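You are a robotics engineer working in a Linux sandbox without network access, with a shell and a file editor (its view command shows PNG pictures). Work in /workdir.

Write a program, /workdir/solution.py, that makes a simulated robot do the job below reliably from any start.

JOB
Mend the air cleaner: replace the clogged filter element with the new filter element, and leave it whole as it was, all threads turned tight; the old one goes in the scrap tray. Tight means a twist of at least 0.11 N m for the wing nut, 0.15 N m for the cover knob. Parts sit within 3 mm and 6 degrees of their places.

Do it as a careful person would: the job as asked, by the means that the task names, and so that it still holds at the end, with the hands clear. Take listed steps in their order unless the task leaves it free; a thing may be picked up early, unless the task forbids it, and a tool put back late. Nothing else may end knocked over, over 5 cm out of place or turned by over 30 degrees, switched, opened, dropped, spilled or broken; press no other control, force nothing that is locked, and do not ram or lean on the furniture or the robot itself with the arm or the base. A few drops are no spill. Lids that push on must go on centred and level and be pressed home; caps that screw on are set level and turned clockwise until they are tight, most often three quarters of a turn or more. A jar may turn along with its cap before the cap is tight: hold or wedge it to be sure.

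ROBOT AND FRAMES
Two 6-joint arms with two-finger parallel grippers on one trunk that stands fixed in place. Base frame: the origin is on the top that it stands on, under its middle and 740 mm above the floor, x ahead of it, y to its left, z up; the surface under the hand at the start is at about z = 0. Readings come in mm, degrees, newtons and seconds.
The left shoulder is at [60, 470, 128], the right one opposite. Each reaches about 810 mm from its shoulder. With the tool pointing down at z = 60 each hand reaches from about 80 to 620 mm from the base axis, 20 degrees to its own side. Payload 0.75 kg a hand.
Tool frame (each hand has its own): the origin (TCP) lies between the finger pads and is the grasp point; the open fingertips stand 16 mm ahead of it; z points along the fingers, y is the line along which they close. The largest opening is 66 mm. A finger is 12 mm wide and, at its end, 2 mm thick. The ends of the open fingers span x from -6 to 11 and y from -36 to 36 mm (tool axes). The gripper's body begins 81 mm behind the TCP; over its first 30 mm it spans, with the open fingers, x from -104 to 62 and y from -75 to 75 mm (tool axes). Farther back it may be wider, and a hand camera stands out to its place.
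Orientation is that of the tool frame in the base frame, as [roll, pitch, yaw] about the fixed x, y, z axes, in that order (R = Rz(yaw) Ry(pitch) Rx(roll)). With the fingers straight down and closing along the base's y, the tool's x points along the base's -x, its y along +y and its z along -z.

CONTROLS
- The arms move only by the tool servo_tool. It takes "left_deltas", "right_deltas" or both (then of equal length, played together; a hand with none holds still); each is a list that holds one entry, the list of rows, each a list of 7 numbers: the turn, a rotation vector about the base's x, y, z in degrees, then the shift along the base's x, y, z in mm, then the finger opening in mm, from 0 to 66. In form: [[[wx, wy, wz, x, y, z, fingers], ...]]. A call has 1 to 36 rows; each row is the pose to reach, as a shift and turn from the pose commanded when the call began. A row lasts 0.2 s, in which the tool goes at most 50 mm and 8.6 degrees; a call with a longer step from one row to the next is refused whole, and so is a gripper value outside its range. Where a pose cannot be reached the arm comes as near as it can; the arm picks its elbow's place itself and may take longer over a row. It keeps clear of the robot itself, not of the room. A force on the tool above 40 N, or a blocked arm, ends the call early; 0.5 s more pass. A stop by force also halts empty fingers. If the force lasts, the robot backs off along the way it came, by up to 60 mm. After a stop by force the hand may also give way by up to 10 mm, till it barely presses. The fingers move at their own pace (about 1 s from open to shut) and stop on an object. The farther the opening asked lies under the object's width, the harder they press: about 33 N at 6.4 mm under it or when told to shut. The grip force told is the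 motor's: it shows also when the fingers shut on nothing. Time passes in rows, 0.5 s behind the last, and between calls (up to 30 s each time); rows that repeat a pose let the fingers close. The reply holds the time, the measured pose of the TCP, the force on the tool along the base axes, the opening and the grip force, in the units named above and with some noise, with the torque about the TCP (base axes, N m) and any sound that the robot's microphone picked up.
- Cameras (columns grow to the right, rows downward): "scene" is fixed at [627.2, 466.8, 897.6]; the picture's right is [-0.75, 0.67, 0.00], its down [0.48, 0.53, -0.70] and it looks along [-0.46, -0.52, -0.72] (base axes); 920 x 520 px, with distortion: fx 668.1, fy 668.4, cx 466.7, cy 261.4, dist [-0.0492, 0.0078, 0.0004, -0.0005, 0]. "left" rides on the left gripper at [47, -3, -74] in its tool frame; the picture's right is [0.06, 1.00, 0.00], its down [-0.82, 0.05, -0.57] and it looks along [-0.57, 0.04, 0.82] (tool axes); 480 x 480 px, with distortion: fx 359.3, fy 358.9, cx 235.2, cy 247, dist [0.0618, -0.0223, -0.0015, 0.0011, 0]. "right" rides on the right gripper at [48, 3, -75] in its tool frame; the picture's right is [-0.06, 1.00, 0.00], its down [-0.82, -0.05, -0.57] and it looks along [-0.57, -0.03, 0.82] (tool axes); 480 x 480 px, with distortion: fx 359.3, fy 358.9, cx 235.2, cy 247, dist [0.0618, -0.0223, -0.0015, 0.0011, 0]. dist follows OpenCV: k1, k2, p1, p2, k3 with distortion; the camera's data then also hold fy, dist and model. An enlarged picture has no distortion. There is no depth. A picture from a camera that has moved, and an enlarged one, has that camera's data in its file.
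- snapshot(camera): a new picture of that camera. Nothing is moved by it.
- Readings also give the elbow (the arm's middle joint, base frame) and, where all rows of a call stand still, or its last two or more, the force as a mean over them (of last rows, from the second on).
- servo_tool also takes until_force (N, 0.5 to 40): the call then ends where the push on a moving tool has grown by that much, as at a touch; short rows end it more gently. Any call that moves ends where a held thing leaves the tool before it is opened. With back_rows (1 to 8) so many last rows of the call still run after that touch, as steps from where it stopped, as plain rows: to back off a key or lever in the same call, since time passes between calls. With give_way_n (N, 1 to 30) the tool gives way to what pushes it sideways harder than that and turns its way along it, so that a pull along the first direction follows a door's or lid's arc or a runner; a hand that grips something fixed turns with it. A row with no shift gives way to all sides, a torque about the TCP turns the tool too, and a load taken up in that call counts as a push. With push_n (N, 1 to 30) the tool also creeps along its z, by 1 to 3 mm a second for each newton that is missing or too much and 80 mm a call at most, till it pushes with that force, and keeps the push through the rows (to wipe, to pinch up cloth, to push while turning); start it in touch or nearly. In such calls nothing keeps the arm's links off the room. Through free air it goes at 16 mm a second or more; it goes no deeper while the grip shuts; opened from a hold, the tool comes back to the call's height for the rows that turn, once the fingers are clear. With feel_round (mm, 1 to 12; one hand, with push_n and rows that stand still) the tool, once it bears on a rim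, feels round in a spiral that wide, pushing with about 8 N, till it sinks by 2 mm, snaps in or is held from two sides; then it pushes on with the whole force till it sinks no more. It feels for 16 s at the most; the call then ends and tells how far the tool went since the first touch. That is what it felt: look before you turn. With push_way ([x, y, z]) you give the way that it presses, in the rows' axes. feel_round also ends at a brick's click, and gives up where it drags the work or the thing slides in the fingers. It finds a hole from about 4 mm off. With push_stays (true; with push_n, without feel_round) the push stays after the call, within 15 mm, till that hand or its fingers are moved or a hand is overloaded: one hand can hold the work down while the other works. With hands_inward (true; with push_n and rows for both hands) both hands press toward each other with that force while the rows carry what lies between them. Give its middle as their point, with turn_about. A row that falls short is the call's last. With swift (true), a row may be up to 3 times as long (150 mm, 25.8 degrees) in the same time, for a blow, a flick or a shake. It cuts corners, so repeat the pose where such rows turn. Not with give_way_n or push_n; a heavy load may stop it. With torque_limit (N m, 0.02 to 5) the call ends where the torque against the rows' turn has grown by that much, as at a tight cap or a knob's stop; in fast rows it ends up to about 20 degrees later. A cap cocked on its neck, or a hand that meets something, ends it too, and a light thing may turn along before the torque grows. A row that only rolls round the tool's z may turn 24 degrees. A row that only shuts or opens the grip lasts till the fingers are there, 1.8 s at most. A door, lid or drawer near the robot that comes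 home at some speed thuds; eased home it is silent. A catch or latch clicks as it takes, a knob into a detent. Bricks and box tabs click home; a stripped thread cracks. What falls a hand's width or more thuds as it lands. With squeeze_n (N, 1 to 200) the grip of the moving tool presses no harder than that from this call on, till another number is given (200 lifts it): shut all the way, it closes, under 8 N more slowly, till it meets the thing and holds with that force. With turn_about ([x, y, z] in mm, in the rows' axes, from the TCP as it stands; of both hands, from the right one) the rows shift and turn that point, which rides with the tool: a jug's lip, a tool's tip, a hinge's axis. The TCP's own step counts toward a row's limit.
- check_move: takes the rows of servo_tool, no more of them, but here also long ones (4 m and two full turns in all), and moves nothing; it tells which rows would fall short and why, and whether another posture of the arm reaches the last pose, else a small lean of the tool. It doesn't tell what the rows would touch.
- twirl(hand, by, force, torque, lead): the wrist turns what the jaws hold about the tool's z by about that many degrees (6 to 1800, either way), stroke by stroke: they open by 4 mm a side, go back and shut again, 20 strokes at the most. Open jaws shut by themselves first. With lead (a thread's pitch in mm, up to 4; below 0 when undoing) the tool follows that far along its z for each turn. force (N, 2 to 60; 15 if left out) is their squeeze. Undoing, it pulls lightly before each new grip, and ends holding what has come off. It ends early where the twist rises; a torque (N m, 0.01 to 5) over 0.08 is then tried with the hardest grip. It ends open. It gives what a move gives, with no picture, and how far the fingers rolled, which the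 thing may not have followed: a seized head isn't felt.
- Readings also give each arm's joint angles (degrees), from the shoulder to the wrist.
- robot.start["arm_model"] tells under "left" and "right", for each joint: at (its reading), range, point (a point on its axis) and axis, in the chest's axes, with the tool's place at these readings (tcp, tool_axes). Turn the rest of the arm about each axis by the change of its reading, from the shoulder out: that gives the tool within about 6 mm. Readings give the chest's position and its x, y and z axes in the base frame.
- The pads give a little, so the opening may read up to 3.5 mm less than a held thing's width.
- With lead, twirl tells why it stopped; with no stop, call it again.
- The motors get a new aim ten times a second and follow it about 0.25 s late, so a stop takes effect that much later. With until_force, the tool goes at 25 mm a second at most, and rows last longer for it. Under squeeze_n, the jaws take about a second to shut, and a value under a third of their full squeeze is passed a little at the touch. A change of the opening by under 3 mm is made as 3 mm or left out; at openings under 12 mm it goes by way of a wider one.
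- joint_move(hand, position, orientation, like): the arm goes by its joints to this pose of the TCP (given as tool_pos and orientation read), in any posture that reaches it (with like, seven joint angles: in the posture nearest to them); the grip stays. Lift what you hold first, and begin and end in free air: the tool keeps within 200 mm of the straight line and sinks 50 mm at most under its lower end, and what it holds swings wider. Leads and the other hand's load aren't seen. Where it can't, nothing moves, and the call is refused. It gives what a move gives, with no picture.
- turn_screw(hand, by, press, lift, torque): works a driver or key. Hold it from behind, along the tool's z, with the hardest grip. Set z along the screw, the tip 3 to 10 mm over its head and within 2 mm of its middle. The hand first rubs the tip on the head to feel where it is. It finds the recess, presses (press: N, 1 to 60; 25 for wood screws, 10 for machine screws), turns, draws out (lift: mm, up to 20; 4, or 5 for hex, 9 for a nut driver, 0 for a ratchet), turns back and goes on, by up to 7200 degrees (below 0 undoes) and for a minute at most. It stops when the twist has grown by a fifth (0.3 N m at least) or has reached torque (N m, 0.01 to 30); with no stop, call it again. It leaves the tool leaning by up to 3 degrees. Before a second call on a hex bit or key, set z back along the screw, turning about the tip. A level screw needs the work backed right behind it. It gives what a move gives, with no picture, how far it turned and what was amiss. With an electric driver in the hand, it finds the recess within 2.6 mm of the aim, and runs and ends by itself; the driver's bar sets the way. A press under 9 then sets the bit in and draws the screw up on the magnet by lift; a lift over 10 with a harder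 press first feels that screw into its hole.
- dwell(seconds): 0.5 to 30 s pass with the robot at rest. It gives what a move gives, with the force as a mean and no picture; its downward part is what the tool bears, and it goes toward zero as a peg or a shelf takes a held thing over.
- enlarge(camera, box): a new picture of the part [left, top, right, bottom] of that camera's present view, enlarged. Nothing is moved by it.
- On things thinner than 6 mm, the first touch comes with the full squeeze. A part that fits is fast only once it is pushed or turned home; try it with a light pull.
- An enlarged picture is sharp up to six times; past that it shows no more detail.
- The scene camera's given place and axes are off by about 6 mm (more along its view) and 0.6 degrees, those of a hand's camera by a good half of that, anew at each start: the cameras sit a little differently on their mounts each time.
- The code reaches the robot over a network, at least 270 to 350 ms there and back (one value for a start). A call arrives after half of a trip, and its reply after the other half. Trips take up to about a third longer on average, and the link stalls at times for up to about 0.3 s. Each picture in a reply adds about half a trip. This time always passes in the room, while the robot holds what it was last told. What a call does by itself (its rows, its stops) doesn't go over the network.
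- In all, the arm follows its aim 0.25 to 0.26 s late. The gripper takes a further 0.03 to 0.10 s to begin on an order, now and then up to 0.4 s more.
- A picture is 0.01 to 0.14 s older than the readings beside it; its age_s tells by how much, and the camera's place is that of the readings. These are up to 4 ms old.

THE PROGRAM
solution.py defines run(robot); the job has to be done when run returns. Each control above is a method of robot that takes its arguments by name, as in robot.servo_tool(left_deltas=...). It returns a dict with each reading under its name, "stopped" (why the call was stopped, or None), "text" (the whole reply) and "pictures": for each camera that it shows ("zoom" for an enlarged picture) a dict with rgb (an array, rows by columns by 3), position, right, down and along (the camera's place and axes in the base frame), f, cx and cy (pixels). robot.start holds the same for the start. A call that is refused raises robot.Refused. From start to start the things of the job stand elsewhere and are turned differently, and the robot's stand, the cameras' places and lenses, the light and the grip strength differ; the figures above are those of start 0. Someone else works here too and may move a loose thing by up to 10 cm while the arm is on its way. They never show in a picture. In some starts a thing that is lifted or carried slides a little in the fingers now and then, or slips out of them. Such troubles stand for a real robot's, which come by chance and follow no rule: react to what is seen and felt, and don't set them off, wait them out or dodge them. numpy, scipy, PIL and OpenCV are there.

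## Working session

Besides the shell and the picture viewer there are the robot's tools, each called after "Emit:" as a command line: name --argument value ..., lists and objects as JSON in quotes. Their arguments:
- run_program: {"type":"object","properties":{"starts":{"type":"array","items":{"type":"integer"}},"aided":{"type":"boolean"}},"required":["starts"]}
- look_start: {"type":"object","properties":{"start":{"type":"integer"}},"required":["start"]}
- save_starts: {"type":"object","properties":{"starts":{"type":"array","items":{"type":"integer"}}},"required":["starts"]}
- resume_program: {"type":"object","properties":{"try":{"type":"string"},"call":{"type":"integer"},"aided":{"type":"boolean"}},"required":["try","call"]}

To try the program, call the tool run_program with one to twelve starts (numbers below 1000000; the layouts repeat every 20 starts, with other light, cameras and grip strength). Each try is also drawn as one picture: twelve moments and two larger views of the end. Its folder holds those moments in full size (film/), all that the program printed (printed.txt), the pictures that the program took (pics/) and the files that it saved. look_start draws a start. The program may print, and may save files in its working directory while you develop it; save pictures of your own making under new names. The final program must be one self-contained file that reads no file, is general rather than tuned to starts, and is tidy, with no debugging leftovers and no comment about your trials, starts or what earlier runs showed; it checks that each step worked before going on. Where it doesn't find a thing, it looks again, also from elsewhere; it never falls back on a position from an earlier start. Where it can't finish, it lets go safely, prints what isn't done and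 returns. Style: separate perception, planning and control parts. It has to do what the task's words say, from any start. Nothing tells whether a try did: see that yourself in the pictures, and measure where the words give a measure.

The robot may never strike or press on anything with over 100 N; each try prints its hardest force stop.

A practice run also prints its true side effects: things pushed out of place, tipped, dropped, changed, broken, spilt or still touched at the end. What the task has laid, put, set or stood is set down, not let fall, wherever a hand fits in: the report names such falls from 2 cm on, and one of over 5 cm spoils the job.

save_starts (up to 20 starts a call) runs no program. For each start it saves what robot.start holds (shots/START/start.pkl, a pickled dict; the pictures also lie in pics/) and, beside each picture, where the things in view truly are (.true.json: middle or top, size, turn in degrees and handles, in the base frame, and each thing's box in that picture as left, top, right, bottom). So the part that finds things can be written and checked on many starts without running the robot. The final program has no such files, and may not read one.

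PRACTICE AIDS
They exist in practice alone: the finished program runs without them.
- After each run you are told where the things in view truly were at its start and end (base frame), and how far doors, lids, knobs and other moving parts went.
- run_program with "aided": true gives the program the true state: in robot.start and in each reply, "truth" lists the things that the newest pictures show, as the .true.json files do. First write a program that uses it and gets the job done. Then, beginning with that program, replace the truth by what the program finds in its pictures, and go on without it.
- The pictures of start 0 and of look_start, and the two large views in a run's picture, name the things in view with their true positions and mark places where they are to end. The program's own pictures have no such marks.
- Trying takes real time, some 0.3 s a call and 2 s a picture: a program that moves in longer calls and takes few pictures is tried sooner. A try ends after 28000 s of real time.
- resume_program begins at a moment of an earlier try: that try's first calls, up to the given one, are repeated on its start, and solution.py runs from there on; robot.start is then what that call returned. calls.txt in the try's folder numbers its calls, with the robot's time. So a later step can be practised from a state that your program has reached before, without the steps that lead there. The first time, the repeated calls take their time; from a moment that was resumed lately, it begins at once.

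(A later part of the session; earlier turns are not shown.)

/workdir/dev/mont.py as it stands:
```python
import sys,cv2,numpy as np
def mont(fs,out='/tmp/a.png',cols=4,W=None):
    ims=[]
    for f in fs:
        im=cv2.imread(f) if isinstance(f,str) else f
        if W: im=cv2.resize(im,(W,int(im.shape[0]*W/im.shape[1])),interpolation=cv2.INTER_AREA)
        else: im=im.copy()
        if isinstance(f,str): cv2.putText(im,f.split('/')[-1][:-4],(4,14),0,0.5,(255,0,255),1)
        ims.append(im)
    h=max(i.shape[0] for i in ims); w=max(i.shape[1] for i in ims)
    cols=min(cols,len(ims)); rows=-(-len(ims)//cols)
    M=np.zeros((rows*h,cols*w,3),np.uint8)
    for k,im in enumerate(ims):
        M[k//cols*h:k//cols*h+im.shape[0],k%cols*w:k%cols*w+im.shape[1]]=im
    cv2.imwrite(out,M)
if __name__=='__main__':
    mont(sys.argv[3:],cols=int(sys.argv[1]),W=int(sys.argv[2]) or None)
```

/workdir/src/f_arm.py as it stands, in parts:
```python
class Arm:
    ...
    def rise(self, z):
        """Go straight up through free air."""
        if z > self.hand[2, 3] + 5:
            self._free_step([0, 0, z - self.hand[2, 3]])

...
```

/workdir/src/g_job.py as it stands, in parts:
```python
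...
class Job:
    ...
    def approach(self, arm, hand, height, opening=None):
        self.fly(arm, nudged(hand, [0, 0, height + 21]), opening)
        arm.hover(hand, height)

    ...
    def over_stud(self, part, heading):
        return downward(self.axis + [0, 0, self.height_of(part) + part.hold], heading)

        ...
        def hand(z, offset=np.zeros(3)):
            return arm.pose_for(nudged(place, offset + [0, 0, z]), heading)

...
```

```bash
cd /workdir && cat src/d_plan.py src/e_chain.py src/f_arm.py
```

```text
# ======================================================================
# Planning: free room on the bench
# ======================================================================

CELL = 5
CORNER = np.array([-300, -750])
TALL = 500.0


def hand_boxes(opening):
    """The room that a hand needs: least x, greatest x, half width (hand's axes) and height of the underside."""
    return [(-10, 10, opening / 2 + 8, -17), (-17, 15, opening / 2 + 18, 5), (-28, 24, opening / 2 + 34, 30),
            (20, 85, 32, 55), (-108, 60, 78, 76)]


def bench_opening(part):
    return min(66.0, part.width + 24)


class Bench:
    """A map of heights. Where no bare wood has been seen, something tall is taken to stand."""

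    def __init__(self):
        self.cells = np.moveaxis(np.mgrid[:200, :300], 0, -1) * CELL + CORNER
        self.bare = np.zeros(self.cells.shape[:2], bool)
        self.things = {}

    def add_view(self, view):
        points = np.c_[self.cells.reshape(-1, 2), np.zeros(self.bare.size)]
        pixels = view.pixels(points).astype(np.float32).reshape(self.cells.shape)
        wood = cv2.remap(view.likeness("wood"), pixels, None, cv2.INTER_LINEAR) > 0.5
        steep = np.linalg.norm(self.cells - view.camera[:2, 3], axis=2) < 1.8 * view.camera[2, 3]
        self.bare |= cv2.morphologyEx((wood & steep).astype(np.uint8), cv2.MORPH_OPEN, np.ones((3, 3))) > 0

    def _footprint(self, points):
        mask = np.zeros(self.bare.shape, np.uint8)
        cv2.fillConvexPoly(mask, cv2.convexHull(np.round((points[:, :2] - CORNER)[:, ::-1] / CELL).astype(np.int32)), 1)
        return mask

    def put(self, name, shape):
        """Note a thing. The bench counts as bare under it and right around it."""
        self.things[name] = shape
        self.bare |= cv2.dilate(self._footprint(corners_of(shape)), np.ones((9, 9))) > 0

    def obstacles(self, without=None):
        """Points (x, y, height) of all that is not bare."""
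        bare = cv2.morphologyEx(self.bare.astype(np.uint8), cv2.MORPH_CLOSE, np.ones((7, 7)))
        heights = np.where(bare, 0.0, TALL)
        for name, shape in self.things.items():
            for piece in shape if name != without else []:
                heights = np.maximum(heights, self._footprint(piece.points) * piece.points[:, 2].max())
        return np.c_[self.cells[heights > 0], heights[heights > 0]]


def clearance(obstacles, hand, boxes):
    """The least sideways distance from the boxes of a hand to what stands higher than their undersides."""
    near = obstacles[np.abs(obstacles[:, :2] - hand[:2, 3]).max(axis=1) < 180]
    x, y = ((near[:, :2] - hand[:2, 3]) @ hand[:2, :2]).T
    return min(np.min(np.maximum.reduce([low - x, x - high, np.abs(y) - half])[near[:, 2] > hand[2, 3] + underside],
                      initial=60.0) for low, high, half, underside in boxes)


def plan_grip(obstacles, arm, part, where, wanted):
    """The hand's pose for a part at that place: as clear as can be, and near the wanted heading."""
    position = where[:3, 3] + [0, 0, part.hold]
    headings = yaw_of(where) + np.array([0, 180]) if part.period == 180 else wanted + np.arange(-90, 91, 15)
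    hands = [downward(position, heading) for heading in headings]
    return max((hand for hand in hands if abs(arm.twist(hand)) < 160), key=lambda hand: (
        min(15.0, clearance(obstacles, hand, hand_boxes(bench_opening(part))))
        - abs(wrapped(heading_of(hand) - wanted)) / 30))


def plan_place(obstacles, arms, part, heading, near):
    """A roomy place for a part, close to a point, where each of the arms can take it."""
    length, width, _ = np.ptp(corners_of(part.shape), axis=0)
    room = 60 if part.height > 60 else 35
    outline = [(-length / 2, length / 2, width / 2, -TALL)]
    positions = np.array([[x, y, 0.0] for x in range(40, 500, 10) for y in range(-400, 401, 10)])
    best, best_score = None, -np.inf
    for position in positions[np.argsort(np.linalg.norm(positions - near, axis=1))]:
        distance = norm(position - near)
        if -distance < best_score:
            break
        top = position + [0, 0, part.hold + 66]
        if any(arm.reach_left(top) < 8 or norm((top - arm.shoulder)[:2]) < 210 for arm in arms):
            continue
        hands = [downward(position + [0, 0, part.hold], arm.bearing(top) + wrapped(heading - arm.bearing(top), 180))
                 for arm in arms]
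        free = min(clearance(obstacles, hand, hand_boxes(bench_opening(part))) for hand in hands)
        apart = clearance(obstacles, hands[0], outline)
        score = 20 * min(0, free - 15) + 8 * min(0, apart - room) - distance
        if free > 0 and apart > 8 and score > best_score:
            best, best_score = upright(position, heading), score
    if best is None:
        raise Trouble(f"there is no room for the {part.name}")
    return best


# ======================================================================
# Control: one arm
# ======================================================================

JOINTS = [0, 1, 3, 4, 5, 6]
PADS = pose([3.0, 0, 0])  # the middle of the pads in the tool's axes; "hand" poses are those of this point


class Chain:
    """Kinematics of one arm."""

    def __init__(self, start, side):
        model = start["arm_model"][side]
        chest = pose(start["chest position"], axes_of(start["chest axes"]))
        self.zero = np.array(model["at"])[JOINTS]
        self.points = carried(chest, np.array(model["point"])[JOINTS])
        self.axes = np.array(model["axis"])[JOINTS] @ chest[:3, :3].T
        self.axes /= np.linalg.norm(self.axes, axis=1, keepdims=True)
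        self.hand = chest @ pose(model["tcp"], axes_of(model["tool_axes"])) @ PADS
        self.span = norm(self.points[2] - self.points[1]) + norm(self.points[4] - self.points[2])
        self.hand_length = norm(self.hand[:3, 3] - self.points[4])

    def forward(self, angles):
        """The hand's pose, and its step for one degree of each joint."""
        link, axes, points = np.eye(4), [], []
        for axis, point, angle in zip(self.axes, self.points, angles - self.zero):
            axes.append(link[:3, :3] @ axis)
            points.append(carried(link, point))
            spin = turn(axis * angle)
            link = link @ pose(point - spin @ point, spin)
        hand = link @ self.hand
        shifts = np.radians(np.cross(axes, hand[:3, 3] - np.array(points)))
        return hand, np.vstack([shifts.T, np.array(axes).T])

    def solve(self, hand, guess):
        """Joint angles near the guess for a hand pose."""
        angles = np.array(guess, float)
        for _ in range(30):
            reached, slopes = self.forward(angles)
            step = np.linalg.lstsq(slopes, gap(reached, hand), rcond=1e-6)[0]
            angles += step * min(1.0, 20 / (np.abs(step).max() + 1e-9))
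            if np.abs(step).max() < 1e-3:
                break
        return angles


class Arm:
    """Moves one hand in true coordinates, against the errors of its readings and the friction of its joints.

    A joint sticks while its aim leads it by between sag - slack and sag + slack degrees.
    """

    def __init__(self, robot, side):
        self.robot, self.side = robot, side
        self.chain = Chain(robot.start, side)
        self._note(robot.start)
        self.sag = np.array([0, -0.3, -0.2, 0, -0.8, 0])
        self.slack = np.array([0.18, 0.72, 0.42, 0.1, 0.22, 0.2])
        self.strain = np.zeros(6)
        self.way = 0
        self.drag = {1: [6.0], 0: [0.0], -1: [4.0]}
        self.command = downward(self.read[:3, 3], 0) if tilt_of(self.read) < 2 else self.read
        self.opening = self.width
        self.errors = np.zeros(13)
        self.told_mount = inverse(self.read) @ View(robot.start["pictures"][side]).camera
        self.mount = None
        self.gains = None
        self.part, self.held = None, None

    def _note(self, reply):
        def reading(name):
            return np.array(reply[f"{self.side}_{name}"], float)

        axes = Rotation.from_euler("xyz", reading("orientation"), degrees=True).as_matrix()
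        self.read = pose(reading("tool_pos"), axes) @ PADS
        self.angles = self.chain.solve(self.read, reading("joint angles")[JOINTS])
        self.width = float(reading("width"))
        self.force = reading("contact_force")
        self.torque = reading("torque")
        self.stopped = reply["stopped"]

    def true_pose(self, angles, errors=None):
        """The hand's true pose at joint angles as they are read."""
        errors = self.errors if errors is None else errors
        hand = nudged(self.chain.forward(angles + errors[:6])[0], errors[6:9])
        return hand @ pose([*errors[9:11], 0], turn([*errors[11:13], 0]))

    @property
    def hand(self):
        return self.true_pose(self.angles)

    @property
    def shoulder(self):
        return self.chain.points[1] + self.errors[6:9]

    def bearing(self, position):
        """The direction from the shoulder to a position."""
        x, y, _ = position - self.shoulder
        return np.degrees(np.arctan2(y, x))

    def twist(self, hand):
        return wrapped(heading_of(hand) - self.bearing(hand[:3, 3]))

    def reach_left(self, position):
        """How much farther the arm could stretch with the fingers straight down at a position."""
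        return self.chain.span - norm(position + [0, 0, self.chain.hand_length] - self.shoulder)

    def within_reach(self, hand):
        """The pose, drawn toward the shoulder as far as needed."""
        inward = -3 * along(self.bearing(hand[:3, 3]))
        for _ in range(100):
            if self.reach_left(hand[:3, 3]) < 8:
                hand = nudged(hand, inward)
        return hand

    def fit_errors(self, sightings):
        """Explain sightings (joint angles, true pose) by offsets of the joints, the base and the hand."""
        spread = np.r_[[3] * 6, 25, 25, 3, 1, 1, 0.3, 0.3]

        def misses(errors):
            gaps = [gap(self.true_pose(angles, errors), true) for angles, true in sightings]
            return np.r_[np.ravel(gaps / np.repeat([0.3, 0.12], 3)), errors / spread]

        self.errors = least_squares(misses, self.errors, loss="soft_l1", f_scale=2, x_scale=spread).x

    def _angles_for(self, hand, guess):
        """Joint angles, as they will read, for a true pose."""
        plain = hand @ inverse(pose([*self.errors[9:11], 0], turn([*self.errors[11:13], 0])))
        return self.chain.solve(nudged(plain, -self.errors[6:9]), guess + self.errors[:6]) - self.errors[:6]

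    def _aim(self, angles):
        return self.chain.forward(angles)[0]

    def _lag(self):
        return self.chain.solve(self.command, self.angles) - self.angles

    def play(self, commands, **options):
        """Run through commanded poses. Tells whether the rows ran to their end."""
        rows, last = [], self.command @ inverse(PADS)
        for command in commands:
            step = gap(last, command @ inverse(PADS))
            count = int(max(norm(step[:3]) / 48, norm(step[3:]) / (25 if options.get("swift") else 8.4))) + 1
            rows += [nudged(last, step * (k + 1) / count) for k in range(count)]
            last = rows[-1]
        for first in range(0, len(rows), 36):
            start = self.command @ inverse(PADS)
            deltas = [[*np.roll(gap(start, row), 3).tolist(), float(self.opening)] for row in rows[first:first + 36]]
            self._note(self.robot.servo_tool(**{f"{self.side}_deltas": [deltas]}, **options))
            self.command = rows[first:first + 36][-1] @ PADS
            if self.stopped:
                self.command = self._aim(self.angles + np.clip(0, self.sag - self.slack, self.sag + self.slack))
                self.way, self.strain = 0, np.zeros(6)
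                break
        if self.part and (self.width < self.part.width - 6 or "left the tool" in (self.stopped or "")):
            part, self.part = self.part, None
            raise Trouble(f"the {part.name} left the fingers")
        return not self.stopped

    def _follow(self, hands, **options):
        """Go through true poses, leading each joint by its friction."""
        commands, angles = [], self.angles
        for hand in hands:
            earlier, angles = angles, self._angles_for(hand, angles)
            ways = np.clip((angles - earlier) / 0.06, -1, 1)
            commands.append(self._aim(angles + self.sag + ways * self.slack + self.strain))
        return self.play(commands, **options), angles - self.angles

    def travel(self, *hands, opening=None, pace=7):
        """Go through free air by way of these poses, never rolling the wrist through its end stop."""
        self.opening = self.opening if opening is None else opening
        self.way, self.strain = 0, np.zeros(6)
        path = [self.hand]
        for end in hands:
            start = path[-1]
            leans = [inverse(downward(p[:3, 3], heading_of(p))) @ p for p in (start, end)]
            lean = gap(*leans)[3:]
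            swing = self.twist(end) - self.twist(start) + wrapped(self.bearing(end[:3, 3]) - self.bearing(start[:3, 3]))
            count = int(max(norm(end[:3, 3] - start[:3, 3]) / 30, (abs(swing) + norm(lean)) / pace)) + 1
            path += [downward(start[:3, 3] * (1 - share) + end[:3, 3] * share, heading_of(start) + swing * share)
                     @ nudged(leans[0], np.r_[0, 0, 0, lean * share]) for share in np.arange(1, count + 1) / count]
        if not self._follow(path[1:], swift=pace > 8)[0]:
            raise Trouble(f"the {self.side} hand was stopped on its way")

    def step(self, shift):
        """A short move up or down. What the joints fall short by is added to the next steps the same way."""
        shift = np.r_[shift, np.zeros(6 - len(shift))]
        if np.sign(shift[2]) != self.way:
            self.way, self.strain = int(np.sign(shift[2])), np.zeros(6)
        count = int(max(norm(shift[:3]) / 12, norm(shift[3:]) / 5)) + 1
        done, short = self._follow([nudged(self.hand, shift * (k + 1) / count) for k in range(count)])
        if done:
            self.strain = self.strain + 0.6 * np.clip(short, -1.5, 1.5)
        return done

    def _free_step(self, shift):
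        """A step through free air, which shows the joints' present sag and the force of their friction."""
        if self.step(shift):
            self.sag, self.strain = self.sag + self.strain, np.zeros(6)
            self.drag[self.way] = self.drag[self.way][-6:] + [-self.way * self.force[2]]

    def resistance(self):
        """The force against the present rise or descent, beyond the friction of the joints."""
        return -self.way * self.force[2] - np.median(self.drag[self.way])

    def glide(self, target, longest=7.0, force=5.0):
        """Rise or sink to a pose in steps that each make up for the sideways error of the last.

        Returns how far short of the target's height the hand was held up by that force, or 0.
        """
        way = int(np.sign(target[2, 3] - self.hand[2, 3]))
        for count in range(60):
            error = gap(self.hand, target)
            left = error[2] * way
            if left < 0.7:
                return 0.0
            if count and self.resistance() > force:
                break
            length = left / np.ceil(left / longest)
            if not self.step(np.r_[np.clip(error[:2], -3, 3), way * length, np.clip(0.3 * error[3:5], -0.3, 0.3),
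                                   np.clip(error[5], -3, 3)]):
                break
        return max(0.0, (target[2, 3] - self.hand[2, 3]) * way)

    def hover(self, target, height):
        """Come down the last 21 mm to a height over the target, with the hand set true, ready to glide."""
        for above in (14, 7, 0):
            error = gap(self.hand, nudged(target, [0, 0, height + above]))
            self._free_step(np.r_[error[:2], min(error[2], -3), error[3:] * (1 if above else 0.5)])

    def rise(self, z):
        """Go straight up through free air."""
        if z > self.hand[2, 3] + 5:
            self._free_step([0, 0, z - self.hand[2, 3]])

    def relax(self):
        """Stop pushing on whatever the hand touches."""
        self.way, self.strain = 0, np.zeros(6)
        self.play([self._aim(self.angles + self.sag)])

    def grip(self, opening, squeeze=200):
        self.opening = opening
        self.play([self.command], squeeze_n=squeeze)

    def grasp(self, part, where):
        """Shut the fingers on a part that lies at that pose."""
        self.grip(0, part.squeeze)
        if abs(self.width - part.width) > 3:
            raise Trouble(f"the fingers missed the {part.name}")
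        held = inverse(self.hand) @ where
        yaw = yaw_of(where) - heading_of(self.hand)
        yaw = yaw - wrapped(yaw, 180) if part.flat else yaw if part.period else 0
        self.part, self.held = part, pose(held[:3, 3] * [1, 0, 1], np.diag([-1.0, 1.0, -1.0]) @ turn([0, 0, yaw]))

    def pose_for(self, where, heading):
        """The hand's pose, near that heading, that brings the held part to a place."""
        spin = heading - heading_of(where @ inverse(self.held))
        spin -= wrapped(spin, 180) if self.part.flat else 0
        return where @ upright([0, 0, 0], spin) @ inverse(self.held)

    @property
    def load(self):
        """The pose of the held part."""
        return self.hand @ self.held

    def release(self, opening):
        self.part = None
        self.relax()
        self.grip(opening)

    def roll(self, axis, angle, rise=0.0, press=0.0, pace=7.5, **options):
        """Turn the hand about an upright axis, anticlockwise as seen from above, aiming press mm too low."""
        self.way, self.strain = 0, np.zeros(6)
        start, count = self.hand, int(abs(angle) / pace) + 1
        return self._follow([
            pose(axis + turn([0, 0, angle * share]) @ (start[:3, 3] - axis) + [0, 0, rise * share - press],
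                 turn([0, 0, angle * share]) @ start[:3, :3])
            for share in np.arange(1, count + 1) / count], swift=pace > 8, **options)[0]

    def wind(self, angle):
        """Turn the hand's aim clockwise a little further. Returns the torque against that."""
        self.play([self.command @ pose(axes=turn([0, 0, angle]))])
        return self.torque[2]

    def look(self):
        """A view from the hand's camera, with the fingers masked."""
        view = View(self.robot.snapshot(camera=self.side)["pictures"][self.side], self.gains)
        self.gains = view.gains
        self.read = view.camera @ inverse(self.told_mount)
        self.angles = self.chain.solve(self.read, self.angles)
        if self.mount is None:
            self.mount = fit_mount(view, self.told_mount, self.width)
        view.camera = self.hand @ self.mount
        view.hide(placed(fingers(self.width) + finger_roots(self.width), self.hand))
        return view
```

```bash
cd /workdir && cat src/g_job.py
```

```text
# ======================================================================
# The job
# ======================================================================

CLOSED = stack(COVER, KNOB)
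LOOSELY = (10, 10, 10, 3, 3, 6)
CLEAR_HEIGHT = 140.0


class Job:
    def __init__(self, robot):
        self.robot = robot
        self.arms = [Arm(robot, side) for side in ("left", "right")]
        self.bench = Bench()
        self.places = {}
        self.loosened = {KNOB: 0.0, NUT: 0.0}
        self.handover = self.sleeve = None
        self.arm = self.helper = self.cleaner = self.axis = self.heading = self.tray = None

    # ---- Moving about ----

    def withdraw(self, arm):
        """Take a hand to its own side of the bench."""
        self.fly(arm, self.station(arm, 160, 90, 45))

    @staticmethod
    def station(arm, ahead, inward, swing):
        side = np.sign(arm.shoulder[1])
        return downward(arm.shoulder + [ahead, -side * inward, 170], -side * swing)

    def fly(self, arm, hand, opening=None):
        """Go to a pose by way of a height at which the hand and its load clear everything."""
        start = arm.hand
        height = CLEAR_HEIGHT + (arm.part.hold if arm.part else 25)
        route = []
        if norm((hand - start)[:2, 3]) > 15 or abs(arm.twist(hand) - arm.twist(start)) > 15:
            route = [arm.within_reach(nudged(end, [0, 0, height - end[2, 3]]))
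                     for end in (start, hand) if end[2, 3] < height - 2]
        arm.travel(*route, hand, opening=opening)

    def approach(self, arm, hand, height, opening=None):
        self.fly(arm, nudged(hand, [0, 0, height + 21]), opening)
        arm.hover(hand, height)

    def lookouts(self, arm):
        """Views of an arm's half of the bench."""
        for ahead, inward in ((110, 80), (280, 90), (250, 300), (90, 270)):
            self.fly(arm, self.station(arm, ahead, inward, 90), 66)
            yield arm.look()
        self.withdraw(arm)

    def glances(self):
        yield View(self.robot.snapshot(camera="scene")["pictures"]["scene"])
        for arm in self.arms:
            yield from self.lookouts(arm)

    # ---- Getting to know the bench ----

    def survey(self):
        """Find the things, share out the work between the arms and learn the arms' errors."""
        for arm in self.arms:
            self.withdraw(arm)
        cleaner = spare = None
        for view in self.glances():
            cleaner = find(view, CLOSED, "red", 180, spread=LOOSELY) if cleaner is None else cleaner
            spare = find(view, NEW_ELEMENT.shape, "orange", 180, spread=LOOSELY) if spare is None else spare
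            if cleaner is not None and spare is not None:
                break
        else:
            raise Trouble("the air cleaner or the new filter element is nowhere to be seen")
        self.axis = cleaner[:3, 3] * [1, 1, 0]
        self.cleaner = upright(self.axis, yaw_of(cleaner))
        self.arm, self.helper = sorted(self.arms, key=lambda arm: -min(
            arm.reach_left(self.axis), arm.reach_left(spare[:3, 3])))
        self.heading = self.facing(self.arm)
        self.bench.put("cleaner", placed(CLOSED, self.cleaner))
        self.note(NEW_ELEMENT, spare)
        for arm in self.arms:
            self.withdraw(arm)
        for arm in (self.helper, self.arm):
            self.calibrate(arm)
            for view in self.lookouts(arm):
                self.bench.add_view(view)
                self.note(NEW_ELEMENT, find(view, NEW_ELEMENT.shape, "orange", 180))
                self.note_tray(find(view, TRAY, "grey", 180, self.tray))
        if self.tray is None:
            raise Trouble("the scrap tray is nowhere to be seen")
        self.bench.things["post"] = placed(POST, pose(self.arm.errors[6:9]))
        self.handover = plan_place(self.bench.obstacles(), self.arms, OLD_ELEMENT, self.heading, self.axis * [1, 0, 0])
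        self.bench.put(OLD_ELEMENT.name, placed(OLD_ELEMENT.shape, self.handover))

    def facing(self, arm):
        """The heading along the cleaner's long side that leads away from an arm's shoulder."""
        bearing = arm.bearing(self.axis)
        return bearing + wrapped(yaw_of(self.cleaner) - bearing, 180)

    def sweep(self):
        """The least and greatest heading of a screwing stroke. They keep the wrist off its stops and the post."""
        bearing = self.arm.bearing(self.axis)
        middle = bearing - np.clip(bearing, -65, 65)
        return middle - 90, middle + 90

    def calibrate(self, arm):
        """Look at the cleaner from several sides and fit the arm's errors to how it shows."""
        ahead, side = self.facing(arm), np.sign(arm.shoulder[1])
        posts = [(0, 110, 215), (25, 180, 185), (-25, 170, 185)]
        if arm is self.arm:
            posts += [(-45, 45, 190), (0, 20, 172), (70, 25, 185), (120, 40, 185), (155, 20, 172)]
        sightings = []
        for swing, back, z in posts:
            heading = ahead + side * swing
            self.fly(arm, arm.within_reach(downward(self.axis - back * along(heading) + [0, 0, z], heading)), 66)
            view = arm.look()
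            seen = locate(view, CLOSED, self.cleaner, 15 if len(sightings) > 1 else 70, 0 if sightings else 30, LOOSELY)
            if convincing(seen):
                sightings.append((arm.angles, self.cleaner @ inverse(seen.pose) @ arm.hand))
                arm.fit_errors(sightings)
                view.camera = arm.hand @ arm.mount
                self.bench.add_view(view)
        if len(sightings) < 0.6 * len(posts):
            raise Trouble(f"the {arm.side} hand's camera does not make out the air cleaner")

    def note(self, part, where):
        if where is not None:
            self.places[part] = where
            self.bench.put(part.name, placed(part.shape, where))

    def note_tray(self, where):
        if where is not None:
            self.tray = where
            self.bench.put("tray", placed(TRAY, where))

    # ---- Seeing where a part is ----

    def see_on_bench(self, arm, part):
        """Look for a part where it was last seen, or else anywhere in the view."""
        view, last = arm.look(), self.places[part]
        seen = locate(view, part.shape, last, 12, part.period)
        where = seen.pose if convincing(seen) else find(view, part.shape, part.colour, part.period, last)
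        if where is None:
            raise Trouble(f"the {part.name} is not where it was")
        self.note(part, where)

    def see_on_stud(self, part, z):
        """The pose of a part that should sit on the stud at about that height."""
        view = self.arm.look()
        view.hide(placed(stud(z + (8 if part is NUT else part.height)), self.cleaner))
        seen = locate(view, part.shape, nudged(self.cleaner, [0, 0, z]), 4, 0 if part.flat else part.period,
                      (1.5, 1.5, 1.5, 0.5, 0.5, 4))
        if not convincing(seen) or norm(seen.pose[:3, 3] - self.axis - [0, 0, z]) > 5:
            raise Trouble(f"the {part.name} is not in its place")
        return seen.pose

    def see_held(self, arm):
        """Measure how the held part lies in the fingers."""
        part = arm.part
        view = arm.look()
        seen = locate(view, part.shape, arm.load, 6, 0 if part.flat else min(part.period, 72),
                      (3, 1, 2, 0.5, 2, 1 if part.flat else 6))
        if not convincing(seen):
            raise Trouble(f"the {part.name} lies askew in the fingers")
        arm.held = inverse(arm.hand) @ seen.pose

    def search(self, part, near):
        """Find a part that has gone astray on the bench."""
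        for arm in (self.arm, self.helper):
            for view in self.lookouts(arm):
                where = find(view, part.shape, part.colour, part.period, near)
                if where is not None:
                    self.withdraw(arm)
                    return self.note(part, where)
        raise Trouble(f"the {part.name} is nowhere to be seen")

    # ---- On the bench ----

    def pick(self, arm, part):
        """Take a part from the bench."""
        def plan():
            return plan_grip(self.bench.obstacles(part.name), arm, part, self.places[part], self.facing(arm))

        for _ in range(4):
            aim = plan()
            self.approach(arm, aim, 40, bench_opening(part))
            self.see_on_bench(arm, part)
            hand = plan_grip(self.bench.obstacles(part.name), arm, part, self.places[part], heading_of(aim))
            if norm(gap(aim, hand)[:3]) < 8 and abs(gap(aim, hand)[5]) < 10:
                break
        if arm.glide(nudged(hand, [0, 0, 6]), longest=9) > 0:
            raise Trouble(f"the fingers ran into something at the {part.name}")
        if arm.glide(nudged(hand, [0, 0, -2 if part is WASHER else 0]), longest=3, force=3) > 0:
            arm.relax()
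        self.see_on_bench(arm, part)
        if norm((self.places[part] - arm.hand)[:2, 3]) > 4:
            raise Trouble(f"the {part.name} has been moved")
        arm.grasp(part, self.places[part])
        self.bench.things.pop(part.name)
        del self.places[part]
        arm.rise(arm.hand[2, 3] + 40)

    def set_down(self, arm, where):
        """Stand the held part at a place and let go of it."""
        part = arm.part
        heading = heading_of(plan_grip(self.bench.obstacles(part.name), arm, part, where, self.facing(arm)))
        self.approach(arm, arm.pose_for(where, heading), 20)
        self.see_held(arm)
        hand = arm.pose_for(where, heading)
        if arm.glide(nudged(hand, [0, 0, 7])) > 0:
            raise Trouble(f"something is in the way of the {part.name}")
        arm.glide(nudged(hand, [0, 0, -8]), longest=3, force=3.5)
        self.note(part, pose([*arm.load[:2, 3], where[2, 3]], turn([0, 0, yaw_of(arm.load)])))
        arm.release(bench_opening(part))
        arm.rise(arm.hand[2, 3] + 40)
        self.see_on_bench(arm, part)

    def park(self, arm):
        part = arm.part
        self.set_down(arm, self.handover if part is OLD_ELEMENT else plan_place(
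            self.bench.obstacles(), [arm], part, self.heading, self.axis - 60 * along(self.heading)))

    # ---- On the stud ----

    def height_of(self, part):
        return part.seat + PITCH * np.clip(self.loosened.get(part, 0) / 360, 0, 6.5)

    def over_stud(self, part, heading):
        return downward(self.axis + [0, 0, self.height_of(part) + part.hold], heading)

    def grasp_on_stud(self, part):
        hand = self.over_stud(part, self.heading)
        self.approach(self.arm, hand, 28, part.opening)
        where = self.see_on_stud(part, part.seat)
        hand[:2, 3] = (hand[:2, 3] + where[:2, 3]) / 2
        self.arm.glide(nudged(hand, [0, 0, 7]))
        if self.arm.glide(hand, longest=3.5) > 3:
            raise Trouble(f"the fingers ran into something at the {part.name}")
        self.arm.grasp(part, upright([*where[:2, 3], part.seat], yaw_of(where)))

    def grasp_to_turn(self, part, way):
        """Take a fresh hold of the knob or the nut, to turn it anticlockwise (way 1) or clockwise (-1)."""
        arm, start = self.arm, self.sweep()[way < 0]
        hand = self.over_stud(part, start)
        if norm((hand - arm.hand)[:3, 3]) > 15:
            self.approach(arm, hand, 14, part.opening)
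        else:
            arm.travel(nudged(hand, [0, 0, 12]), pace=20)
        where = upright(self.axis + [0, 0, self.height_of(part)], start)
        if part is NUT:
            wings = yaw_of(self.see_on_stud(NUT, where[2, 3]))
            heading = start + way * max(-10, (way * (wings - start) + 20) % 180 - 20)
            hand, where = self.over_stud(part, heading), upright(where[:3, 3], wings)
            if abs(heading - start) > 8:
                arm.travel(nudged(hand, [0, 0, 16]), pace=20)
            arm.grip(23)
        if arm.glide(hand, longest=4) > 3.5:
            raise Trouble(f"the fingers ran into something at the {part.name}")
        arm.grasp(part, where)

    def follows_pull(self):
        return self.arm.glide(nudged(self.arm.hand, [0, 0, 5]), longest=2, force=5) == 0

    def unscrew(self, part):
        """Turn a part until it comes free, and keep hold of it."""
        arm = self.arm
        for _ in range(30):
            self.grasp_to_turn(part, 1)
            angle = self.sweep()[1] - self.sweep_heading()
            if not arm.roll(self.axis, angle, PITCH * angle / 360, pace=15):
                raise Trouble(f"the hand was stopped while it turned the {part.name}")
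            self.loosened[part] += angle
            if self.loosened[part] > 1500 and self.follows_pull():
                return
            arm.release(part.opening)
        raise Trouble(f"the {part.name} does not come off")

    def sweep_heading(self):
        return self.arm.bearing(self.axis) + self.arm.twist(self.arm.hand)

    def lift_off(self):
        arm = self.arm
        top = arm.pose_for(nudged(self.cleaner, [0, 0, STUD_TIP + 9]), heading_of(arm.hand))
        if arm.glide(top, longest=8, force=10) > 3:
            raise Trouble(f"the {arm.part.name} sticks on the stud")

    def slide_on(self, part, heading, rest, place):
        """Lower the held part over the stud to its resting height, feeling round where it catches."""
        arm, gate = self.arm, STUD_TIP - part.bore

        def hand(z, offset=np.zeros(3)):
            return arm.pose_for(nudged(place, offset + [0, 0, z]), heading)

        for _ in range(3):
            aim = hand(gate)
            self.approach(arm, aim, 13)
            self.see_held(arm)
            if norm(gap(aim, hand(gate))) < 4:
                break
        for count in range(15):
            offset = 0.85 * np.sqrt(count) * along(137.5 * count)
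            if count:
                arm.glide(hand(arm.load[2, 3] + 8, offset), longest=8)
            arm.glide(hand(rest - 5, offset), longest=3.5, force=4)
            if arm.load[2, 3] < rest + 3:
                return
        raise Trouble(f"the {part.name} does not go on")

    def screw_tight(self, part):
        arm, (end, _) = self.arm, self.sweep()
        for _ in range(30):
            fresh = arm.part is not None
            if not fresh:
                self.grasp_to_turn(part, -1)
            start = self.sweep_heading()
            pace = 5 if self.loosened[part] < 560 else 7.5 if fresh else 15
            ran = arm.roll(self.axis, end - start, PITCH * (end - start) / 360, 3 if fresh else 0, pace, torque_limit=0.12)
            tight = not ran and self.wind_up(part, end - 10)
            if fresh and part is KNOB and self.follows_pull():
                raise Trouble("the cover knob has not caught its thread")
            self.loosened[part] -= start - self.sweep_heading()
            arm.release(part.opening)
            if tight:
                return
        raise Trouble(f"the {part.name} does not get tight")

    def wind_up(self, part, end):
        """Turn on in small steps. Tells whether the twist has come to well over what counts as tight."""
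        peak = 0.0
        while self.sweep_heading() > end:
            torque = self.arm.wind(4)
            peak = max(peak, torque)
            if peak > TIGHT[part] + 0.19 or (peak > TIGHT[part] + 0.1 and torque < 0.6 * peak):
                return True
        return False

    # ---- The steps ----

    def remove(self, part):
        if part not in self.places:
            if part in TIGHT:
                self.unscrew(part)
            else:
                self.grasp_on_stud(part)
            self.lift_off()
            self.park(self.arm)

    def see_sleeve(self):
        self.approach(self.arm, downward(self.axis - 15 * along(self.heading) + [0, 0, 125], self.heading), 0, 66)
        view = self.arm.look()
        view.hide(placed(stud(26), self.cleaner))
        seen = locate(view, SLEEVE.shape, nudged(self.cleaner, [0, 0, SLEEVE.seat]), 6, 0, (3, 3, 0.5, 0.3, 0.3, 3))
        self.sleeve = seen.pose if convincing(seen) else self.cleaner

    def install(self, part):
        arm = self.arm
        if part in self.places:
            place = self.cleaner
            if part is NEW_ELEMENT:
                self.see_sleeve()
                off = (self.sleeve - self.cleaner)[:3, 3] * [1, 1, 0]
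                place = upright(self.axis + off * min(1, 1.2 / max(norm(off), 0.1)), yaw_of(self.sleeve))
            self.pick(arm, part)
            self.slide_on(part, self.sweep()[1] if part in TIGHT else self.heading, self.height_of(part), place)
        if part in TIGHT:
            self.screw_tight(part)
            self.loosened[part] = 0.0
        elif arm.part:
            arm.release(part.opening)
        self.approach(arm, self.over_stud(part, self.heading), 28, 66) if arm.hand[2, 3] > 200 else arm.rise(arm.hand[2, 3] + 35)
        self.see_on_stud(part, part.seat)

    def scrap(self, part):
        arm = self.helper
        self.withdraw(self.arm)
        self.pick(arm, part)
        self.set_down(arm, upright([*self.tray[:2, 3], TRAY_FLOOR], yaw_of(self.tray)))

    def recover(self, part):
        """After a mishap: free the hand and find out where the part is."""
        raise Trouble("no recovery")

    def attempt(self, step, part):
        for tries_left in range(5, -1, -1):
            try:
                return step(part)
            except Trouble:
                if not tries_left:
                    raise
                self.recover(part)

    def mend(self):
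        self.survey()
        for part in (KNOB, COVER, NUT, WASHER, SEAL, OLD_ELEMENT):
            self.attempt(self.remove, part)
        for part in (NEW_ELEMENT, SEAL, WASHER, NUT, COVER, KNOB):
            self.attempt(self.install, part)
        self.attempt(self.scrap, OLD_ELEMENT)
        for arm in self.arms:
            self.withdraw(arm)
```

```bash
cd /workdir && cat dev/hook.py dev/m_job.py dev/build.sh dev/dv.py dev/t_see.py
```

```text
# ---- dev hook ----
import pickle as _pk, sys as _sys
np.set_printoptions(precision=2, suppress=True, linewidth=200)
LOG=[]; _F=open('dev.txt','w'); RESUME=None; CUTAT=-1
def say(*a):
    print(' '.join(' '.join(str(x).split()) for x in a),file=_F,flush=True)
class Spy:
    def __init__(s,robot):
        s.r=robot; s.start=robot.start; s.Refused=robot.Refused; s.n=0; s.t=0; s.old=[]
        if RESUME:
            import glob
            rec=_pk.load(open(glob.glob('/workdir/runs/%s*/replies.pkl'%RESUME[0])[0],'rb')); s.start=rec[0]; s.old=rec[1:RESUME[1]+1]
        s.rec=[s.start]; s.truth=s.start.get('truth',[]); s.known={t['name']:t for t in s.truth}; SPY[:]=[s]
    def __getattr__(s,name):
        def f(**kw):
            if s.n==CUTAT and not CUT: CUT.append(1); say('===== cut'); raise Cut()
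            r=s.old[s.n] if s.n<len(s.old) else getattr(s.r,name)(**kw)
            s.n+=1; s.rec.append(r)
            if 'truth' in r and r.get('pictures'): s.truth=r['truth']; s.known.update({t['name']:t for t in s.truth})
            s.t=r.get('time',s.t); s.last=r
            return r
        return f
SPY=[]; CUT=[]
class Cut(BaseException): pass
def truth(robot,name):
    for t in robot.known.values():
        if name in t['name']: return t
def tr(robot,*names):
    for t in robot.truth:
        if any(n in t['name'] for n in names): say('   TRUE',t['name'],t.get('centre'),'yaw',t['yaw'],'tilt',t.get('tilt'),t.get('foot_top_z'))
_play=Arm.play
def play(s,rows,**o):
    ok=_play(s,rows,**o); T=s.hand; f=_sys._getframe(1); st=[]
    while f and len(st)<4 and f.f_code.co_name not in('run','<module>'):
        if f.f_code.co_name not in('step','_follow'): st.append(f.f_code.co_name)
        f=f.f_back
    snd=[l for l in s.robot.last['text'].split('\n') if l and not l.startswith(('left_','right_','chest','time','stops so','stopped')) and 'joints allow' not in l]
    say(s.robot.n,'t%.0f'%s.robot.t,s.side[0],'<'.join(st[:3]),np.round(T[:3,3],1),'h%.0f'%heading_of(T),'tl%.1f'%tilt_of(T),'lag',np.round(s._lag()[[1,2,4]],1),'F',np.round(s.force).astype(int),'Tz',s.torque[2],'w',s.width,(s.stopped or '')[:110],snd or '')
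    return ok
Arm.play=play
_look=Arm.look
def callers(k=3,skip=('step','_follow','<genexpr>','<listcomp>')):
    f=_sys._getframe(2); st=[]
    while f and len(st)<k and f.f_code.co_name not in('run','<module>'):
        if f.f_code.co_name not in skip: st.append(f.f_code.co_name)
        f=f.f_back
    return '<'.join(st)
def look(s):
    v=_look(s); v.n=s.robot.n
    LOG.append(dict(n=s.robot.n,side=s.side,truth=s.robot.last.get('truth'),camera=v.camera,mount=s.mount,hand=s.hand,read=s.read,width=s.width,by=callers(),tag=s.part.name if s.part else '',gains=v.gains,frame=frame(),seen=[]))
    return v
JOB=[]
def frame():
    """true frame -> the program's frame"""
    if not JOB or JOB[0].cleaner is None: return np.eye(4)
    if len(JOB)<2:
        t=truth(SPY[0],'cleaner cover')
        if not t: return np.eye(4)
        y=yaw_of(JOB[0].cleaner); JOB.append(JOB[0].cleaner@inverse(upright([*t['centre'][:2],0],y+wrapped(t['yaw']-y,180)))); say('frame',gap(np.eye(4),JOB[1]))
    return JOB[1]
PARTS=(KNOB,COVER,NUT,WASHER,SEAL,SLEEVE,OLD_ELEMENT,NEW_ELEMENT)
_locate=locate
def locate(view,shape,guess,*a,**k):
    r=_locate(view,shape,guess,*a,**k); p=next((p for p in PARTS if p.shape is shape),None)
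    name=p.name if p else 'scrap tray' if shape is TRAY else 'stack'; t=truth(SPY[0],'cleaner cover' if name=='cover' else name) if SPY else None; d=''
    if t and t in SPY[0].truth and r.support:
        h=(p.height if p else 30)/2; c=carried(inverse(frame()),carried(r.pose,[0,0,h])); per=p.period if p else 180
        d='ERR %s yaw %.1f tilt %.1f/%s'%(np.round(c-t['centre'],1),wrapped(yaw_of(inverse(frame())@r.pose)-t['yaw'],per) if per else 0,tilt_of(r.pose),t.get('tilt'))
    if r.support or 'find' not in callers(1): say('   SEE',name,callers(2),'c%.2f s%.2f v%.2f'%r[1:4],np.round(r.pose[:3,3],1),'moved',np.round(gap(guess,r.pose),1),d)
    if LOG and getattr(view,'n',0)==LOG[-1]['n']: LOG[-1]['seen'].append((name,guess,r.pose,r[1:3],a,k))
    return r
_ji=Job.__init__
def _j(s,robot): JOB[:]=[s]; _ji(s,robot)
Job.__init__=_j
_ti=Trouble.__init__
def _t(s,*a): say('!!! TROUBLE',callers(4),*a); Exception.__init__(s,*a)
Trouble.__init__=_t
TAG=['']
Arm.look=look
def save(): _pk.dump(LOG,open('log.pkl','wb')); JOB and _pk.dump(dict(bare=JOB[0].bench.bare,things={k:[tuple(p) for p in v] for k,v in JOB[0].bench.things.items()},errors=[a.errors for a in JOB[0].arms],cleaner=JOB[0].cleaner),open('bench.pkl','wb')); _pk.dump(SPY[0].rec,open('replies.pkl','wb'))
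def run(robot):
    robot=Spy(robot)
    try:
        j=Job(robot); j.mend(); say('DONE')
    except Trouble as t: say('FAILED',t)
    finally: save()
cd /workdir; cat src/[a-y]_*.py "$@" > solution.py
"""dev helpers on top of src"""
import sys,glob,json,pickle,os
sys.path.insert(0,'/workdir/dev')
for f in sorted(glob.glob('/workdir/src/[a-y]_*.py')): exec(compile(open(f).read(),f,'exec'),globals())
np.set_printoptions(precision=2, suppress=True, linewidth=200)
from mont import mont
def pic(f):
    d=json.load(open(f[:-4]+'.json')); d['rgb']=cv2.imread(f)[:,:,::-1].copy(); return d
def overlay(view,pieces,S=2,reach=3,box=None):
    im=cv2.resize(np.clip(view.rgb,0,255).astype(np.uint8)[:,:,::-1].copy(),None,fx=S,fy=S,interpolation=cv2.INTER_CUBIC)
    e=visible_edges(view,pieces)
    if len(e.piece):
        o=edge_offsets(view,pieces,e,reach)
        for p,n,d in zip(e.pixel,e.normal,o):
            q=lambda x: tuple(np.round(((x+.5)*S-.5)*8).astype(int))
            if np.isfinite(d): cv2.line(im,q(p),q(p+n*d*4),(0,255,255),1,cv2.LINE_AA,3)
            cv2.circle(im,q(p),8,(255,0,255) if np.isfinite(d) else (255,255,0),-1,cv2.LINE_AA,3)
    if box is not None: im=im[box[1]*S:box[3]*S,box[0]*S:box[2]*S]
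    return im
def crop(view,pieces,size=300,pad=12):
    q=view.pixels(corners_of(pieces)); c=(q.max(0)+q.min(0))/2; r=int(min(240,(q.max(0)-q.min(0)).max()/2+pad)); S=3 if r<100 else 2 if r<170 else 1
    return cv2.resize(cv2.getRectSubPix(overlay(view,pieces,S=S),(2*S*r,2*S*r),tuple(c*S)),(size,size),interpolation=cv2.INTER_AREA)
def view_of(e):
    v=View(e['pic'],e['gains']); v.camera=e['camera']; hand=e['hand'] if 'hand' in e else e['tool']@PADS
    v.hide(placed(fingers(e['width'])+finger_roots(e['width']),hand)); return v
def bundle(items,make,p0,sp,spv,rounds=(6,3,2,2),verbose=True):
    """items: list of (view,ctx,hidden); make(p,ctx,v)->pieces. Shared p, per-view v."""
    p0=np.array(p0,float); p=p0.copy(); sp=np.array(sp,float); spv=np.array(spv,float); V=[np.zeros(len(spv)) for _ in items]; n=len(p)
    for reach in rounds:
        H=np.diag(sp**-2.); g=-(p-p0)/sp**2; st=[]
        for k,(view,ctx) in enumerate(items):
            f=fit_outlines(view,lambda v:make(p,ctx,v),spv,(8,6,4,reach) if reach==rounds[0] else (reach,),V[k]); V[k]=f.values; st.append(f)
            if f.count<20: continue
            P=make(p,ctx,V[k]); e=visible_edges(view,P); o=edge_offsets(view,P,e,reach); s=np.isfinite(o)
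            first=np.cumsum([0]+[len(x.points) for x in P])[e.piece]
            def out(x):
                c=view.pixels(np.vstack([q.points for q in make(x[:n],ctx,x[n:])])); sh=e.share[:,None]
                return np.sum((c[first+e.start]*(1-sh)+c[first+e.end]*sh-e.pixel)*e.normal,1)[s]
            x=np.r_[p,V[k]]; J=np.array([out(x+.02*d)/.02 for d in np.eye(len(x))]).T; w=1/(1+(o[s]/(reach/3))**2)**2
            A=J.T*w@J; b=J.T*w@o[s]; A[n:,n:]+=np.diag(spv**-2.); b[n:]-=V[k]/spv**2
            Ai=np.linalg.inv(A[n:,n:]); H+=A[:n,:n]-A[:n,n:]@Ai@A[n:,:n]; g+=b[:n]-A[:n,n:]@Ai@b[n:]
        p=p+np.linalg.solve(H,g)
        if verbose: print('p',p,'err %.3f sup %.2f'%(np.median([f.error for f in st]),np.median([f.support for f in st])))
    if verbose: print('sd',np.sqrt(np.diag(np.linalg.inv(H))))
    return p,V,st
def toolpose(r,side): return pose(r[side+'_tool_pos'],Rotation.from_euler('xyz',r[side+'_orientation'],degrees=True).as_matrix())
def load(run):
    d=glob.glob('/workdir/runs/%s*'%run)[0]; L=pickle.load(open(d+'/log.pkl','rb')); R=pickle.load(open(d+'/replies.pkl','rb'))
    for e in L:
        e['pic']=R[e['n']]['pictures'][e['side']]; e['T']={t['name']:t for t in e['truth'] or []}
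    return L
def sheet(ims,cols,w=None,labels=None,out='/tmp/a.png'):
    if w: ims=[cv2.resize(i,(w,int(i.shape[0]*w/i.shape[1])),interpolation=cv2.INTER_AREA if w<i.shape[1] else cv2.INTER_CUBIC) for i in ims]
    h=max(i.shape[0] for i in ims); w=max(i.shape[1] for i in ims); S=np.zeros((h*((len(ims)+cols-1)//cols),w*cols,3),np.uint8)
    for k,i in enumerate(ims):
        y,x=k//cols*h,k%cols*w; S[y:y+i.shape[0],x:x+i.shape[1]]=i
        if labels: cv2.putText(S,str(labels[k]),(x+3,y+13),0,.42,(255,255,255),1,cv2.LINE_AA)
    if os.path.exists(out): os.remove(out)
    cv2.imwrite(out,S)
def bgr(e): return np.ascontiguousarray(e['pic']['rgb'][:,:,::-1])
def ortho(e,P,z,rx,ry,S=6,plane=None):
    """picture rectified on the level z of pose P, with 10 mm grid ticks"""
    v=View(e['pic'],e['gains']); xs=np.arange(-rx,rx,1/S); ys=np.arange(ry,-ry,-1/S); X,Y=np.meshgrid(xs,ys)
    pts=np.c_[X.ravel(),Y.ravel(),np.full(X.size,z)] if plane is None else np.c_[X.ravel(),np.zeros(X.size),Y.ravel()+z]
    px=v.pixels(carried(inverse(e['camera'])@P,pts)).reshape(*X.shape,2).astype(np.float32)
    im=np.clip(cv2.remap(v.rgb,px,None,cv2.INTER_CUBIC),0,255).astype(np.uint8)[:,:,::-1].copy()
    for x in range(-int(rx)//5*5,int(rx)+1,5):
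        for y in range(-int(ry)//5*5,int(ry)+1,5): cv2.circle(im,(int((x+rx)*S),int((ry-y)*S)),2 if x%10==0 and y%10==0 else 1,(255,0,255) if x and y else (0,255,255),-1)
    return im
"""redo the logged locate calls offline: t_see.py runprefix namepart callerpart [max]"""
from dv import *
NAMES={p.name:p for p in (KNOB,COVER,NUT,WASHER,SEAL,SLEEVE,OLD_ELEMENT,NEW_ELEMENT)}
ims=[];lab=[]; quiet=os.environ.get('Q')
for d in sorted(glob.glob('/workdir/runs/%s*'%sys.argv[1])):
    L=load(os.path.basename(d)+'/'[:0]) if False else None
    L=pickle.load(open(d+'/log.pkl','rb')); R=pickle.load(open(d+'/replies.pkl','rb')); C=pickle.load(open(d+'/bench.pkl','rb'))['cleaner']
    for e in L:
        e['pic']=R[e['n']]['pictures'][e['side']]; T={t['name']:t for t in e['truth'] or []}
        for name,guess,P,q,a,k in e['seen']:
            if sys.argv[2] not in name or sys.argv[3] not in e['by'] or name not in NAMES: continue
            p=NAMES[name]; v=view_of(e)
            if 'on_stud' in e['by'].split('<')[0]: v.hide(placed(stud(guess[2,3]+(8 if p is NUT else p.height)),C))
            if 'sleeve' in e['by'].split('<')[0]: v.hide(placed(stud(26),C))
            r=locate(v,p.shape,guess,*a,**k); t=T.get('air cleaner cover' if p is COVER else name); err=''
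            if t: F=inverse(e['frame'])@r.pose; err='%s yaw %.1f tilt %.1f/%s'%(np.round(carried(F,[0,0,p.height/2])-t['centre'],1),wrapped(yaw_of(F)-t['yaw'],p.period) if p.period else 0,tilt_of(F),t.get('tilt'))
            if not quiet or min(r[1:3])<float(quiet):
                print(d[-8:],e['n'],name[:8],e['by'].split('<')[0],'c%.2f s%.2f v%.2f'%r[1:],err)
                ims.append(crop(v,placed(p.shape,r.pose),260)); lab.append('%s %d c%.2f s%.2f'%(d[-7:],e['n'],*r[1:3]))
n=int(sys.argv[4]) if len(sys.argv)>4 else 12
if ims: ix=np.unique(np.linspace(0,len(ims)-1,n).astype(int)); sheet([ims[i] for i in ix],6,labels=[lab[i] for i in ix])
```

```bash
cd /workdir && python - <<'E'
import re
s=open('src/g_job.py').read()
s=s.replace("""        self.approach(arm, self.over_stud(part, self.heading), 28, 66) if arm.hand[2, 3] > 200 else arm.rise(arm.hand[2, 3] + 35)
""","""        arm.rise(arm.hand[2, 3] + 35)
""")
open('src/g_job.py','w').write(s)
E
sh dev/build.sh dev/hook.py dev/m_job.py; python -c "import solution"; rm -f dev.txt
```

```text
(no output)
```

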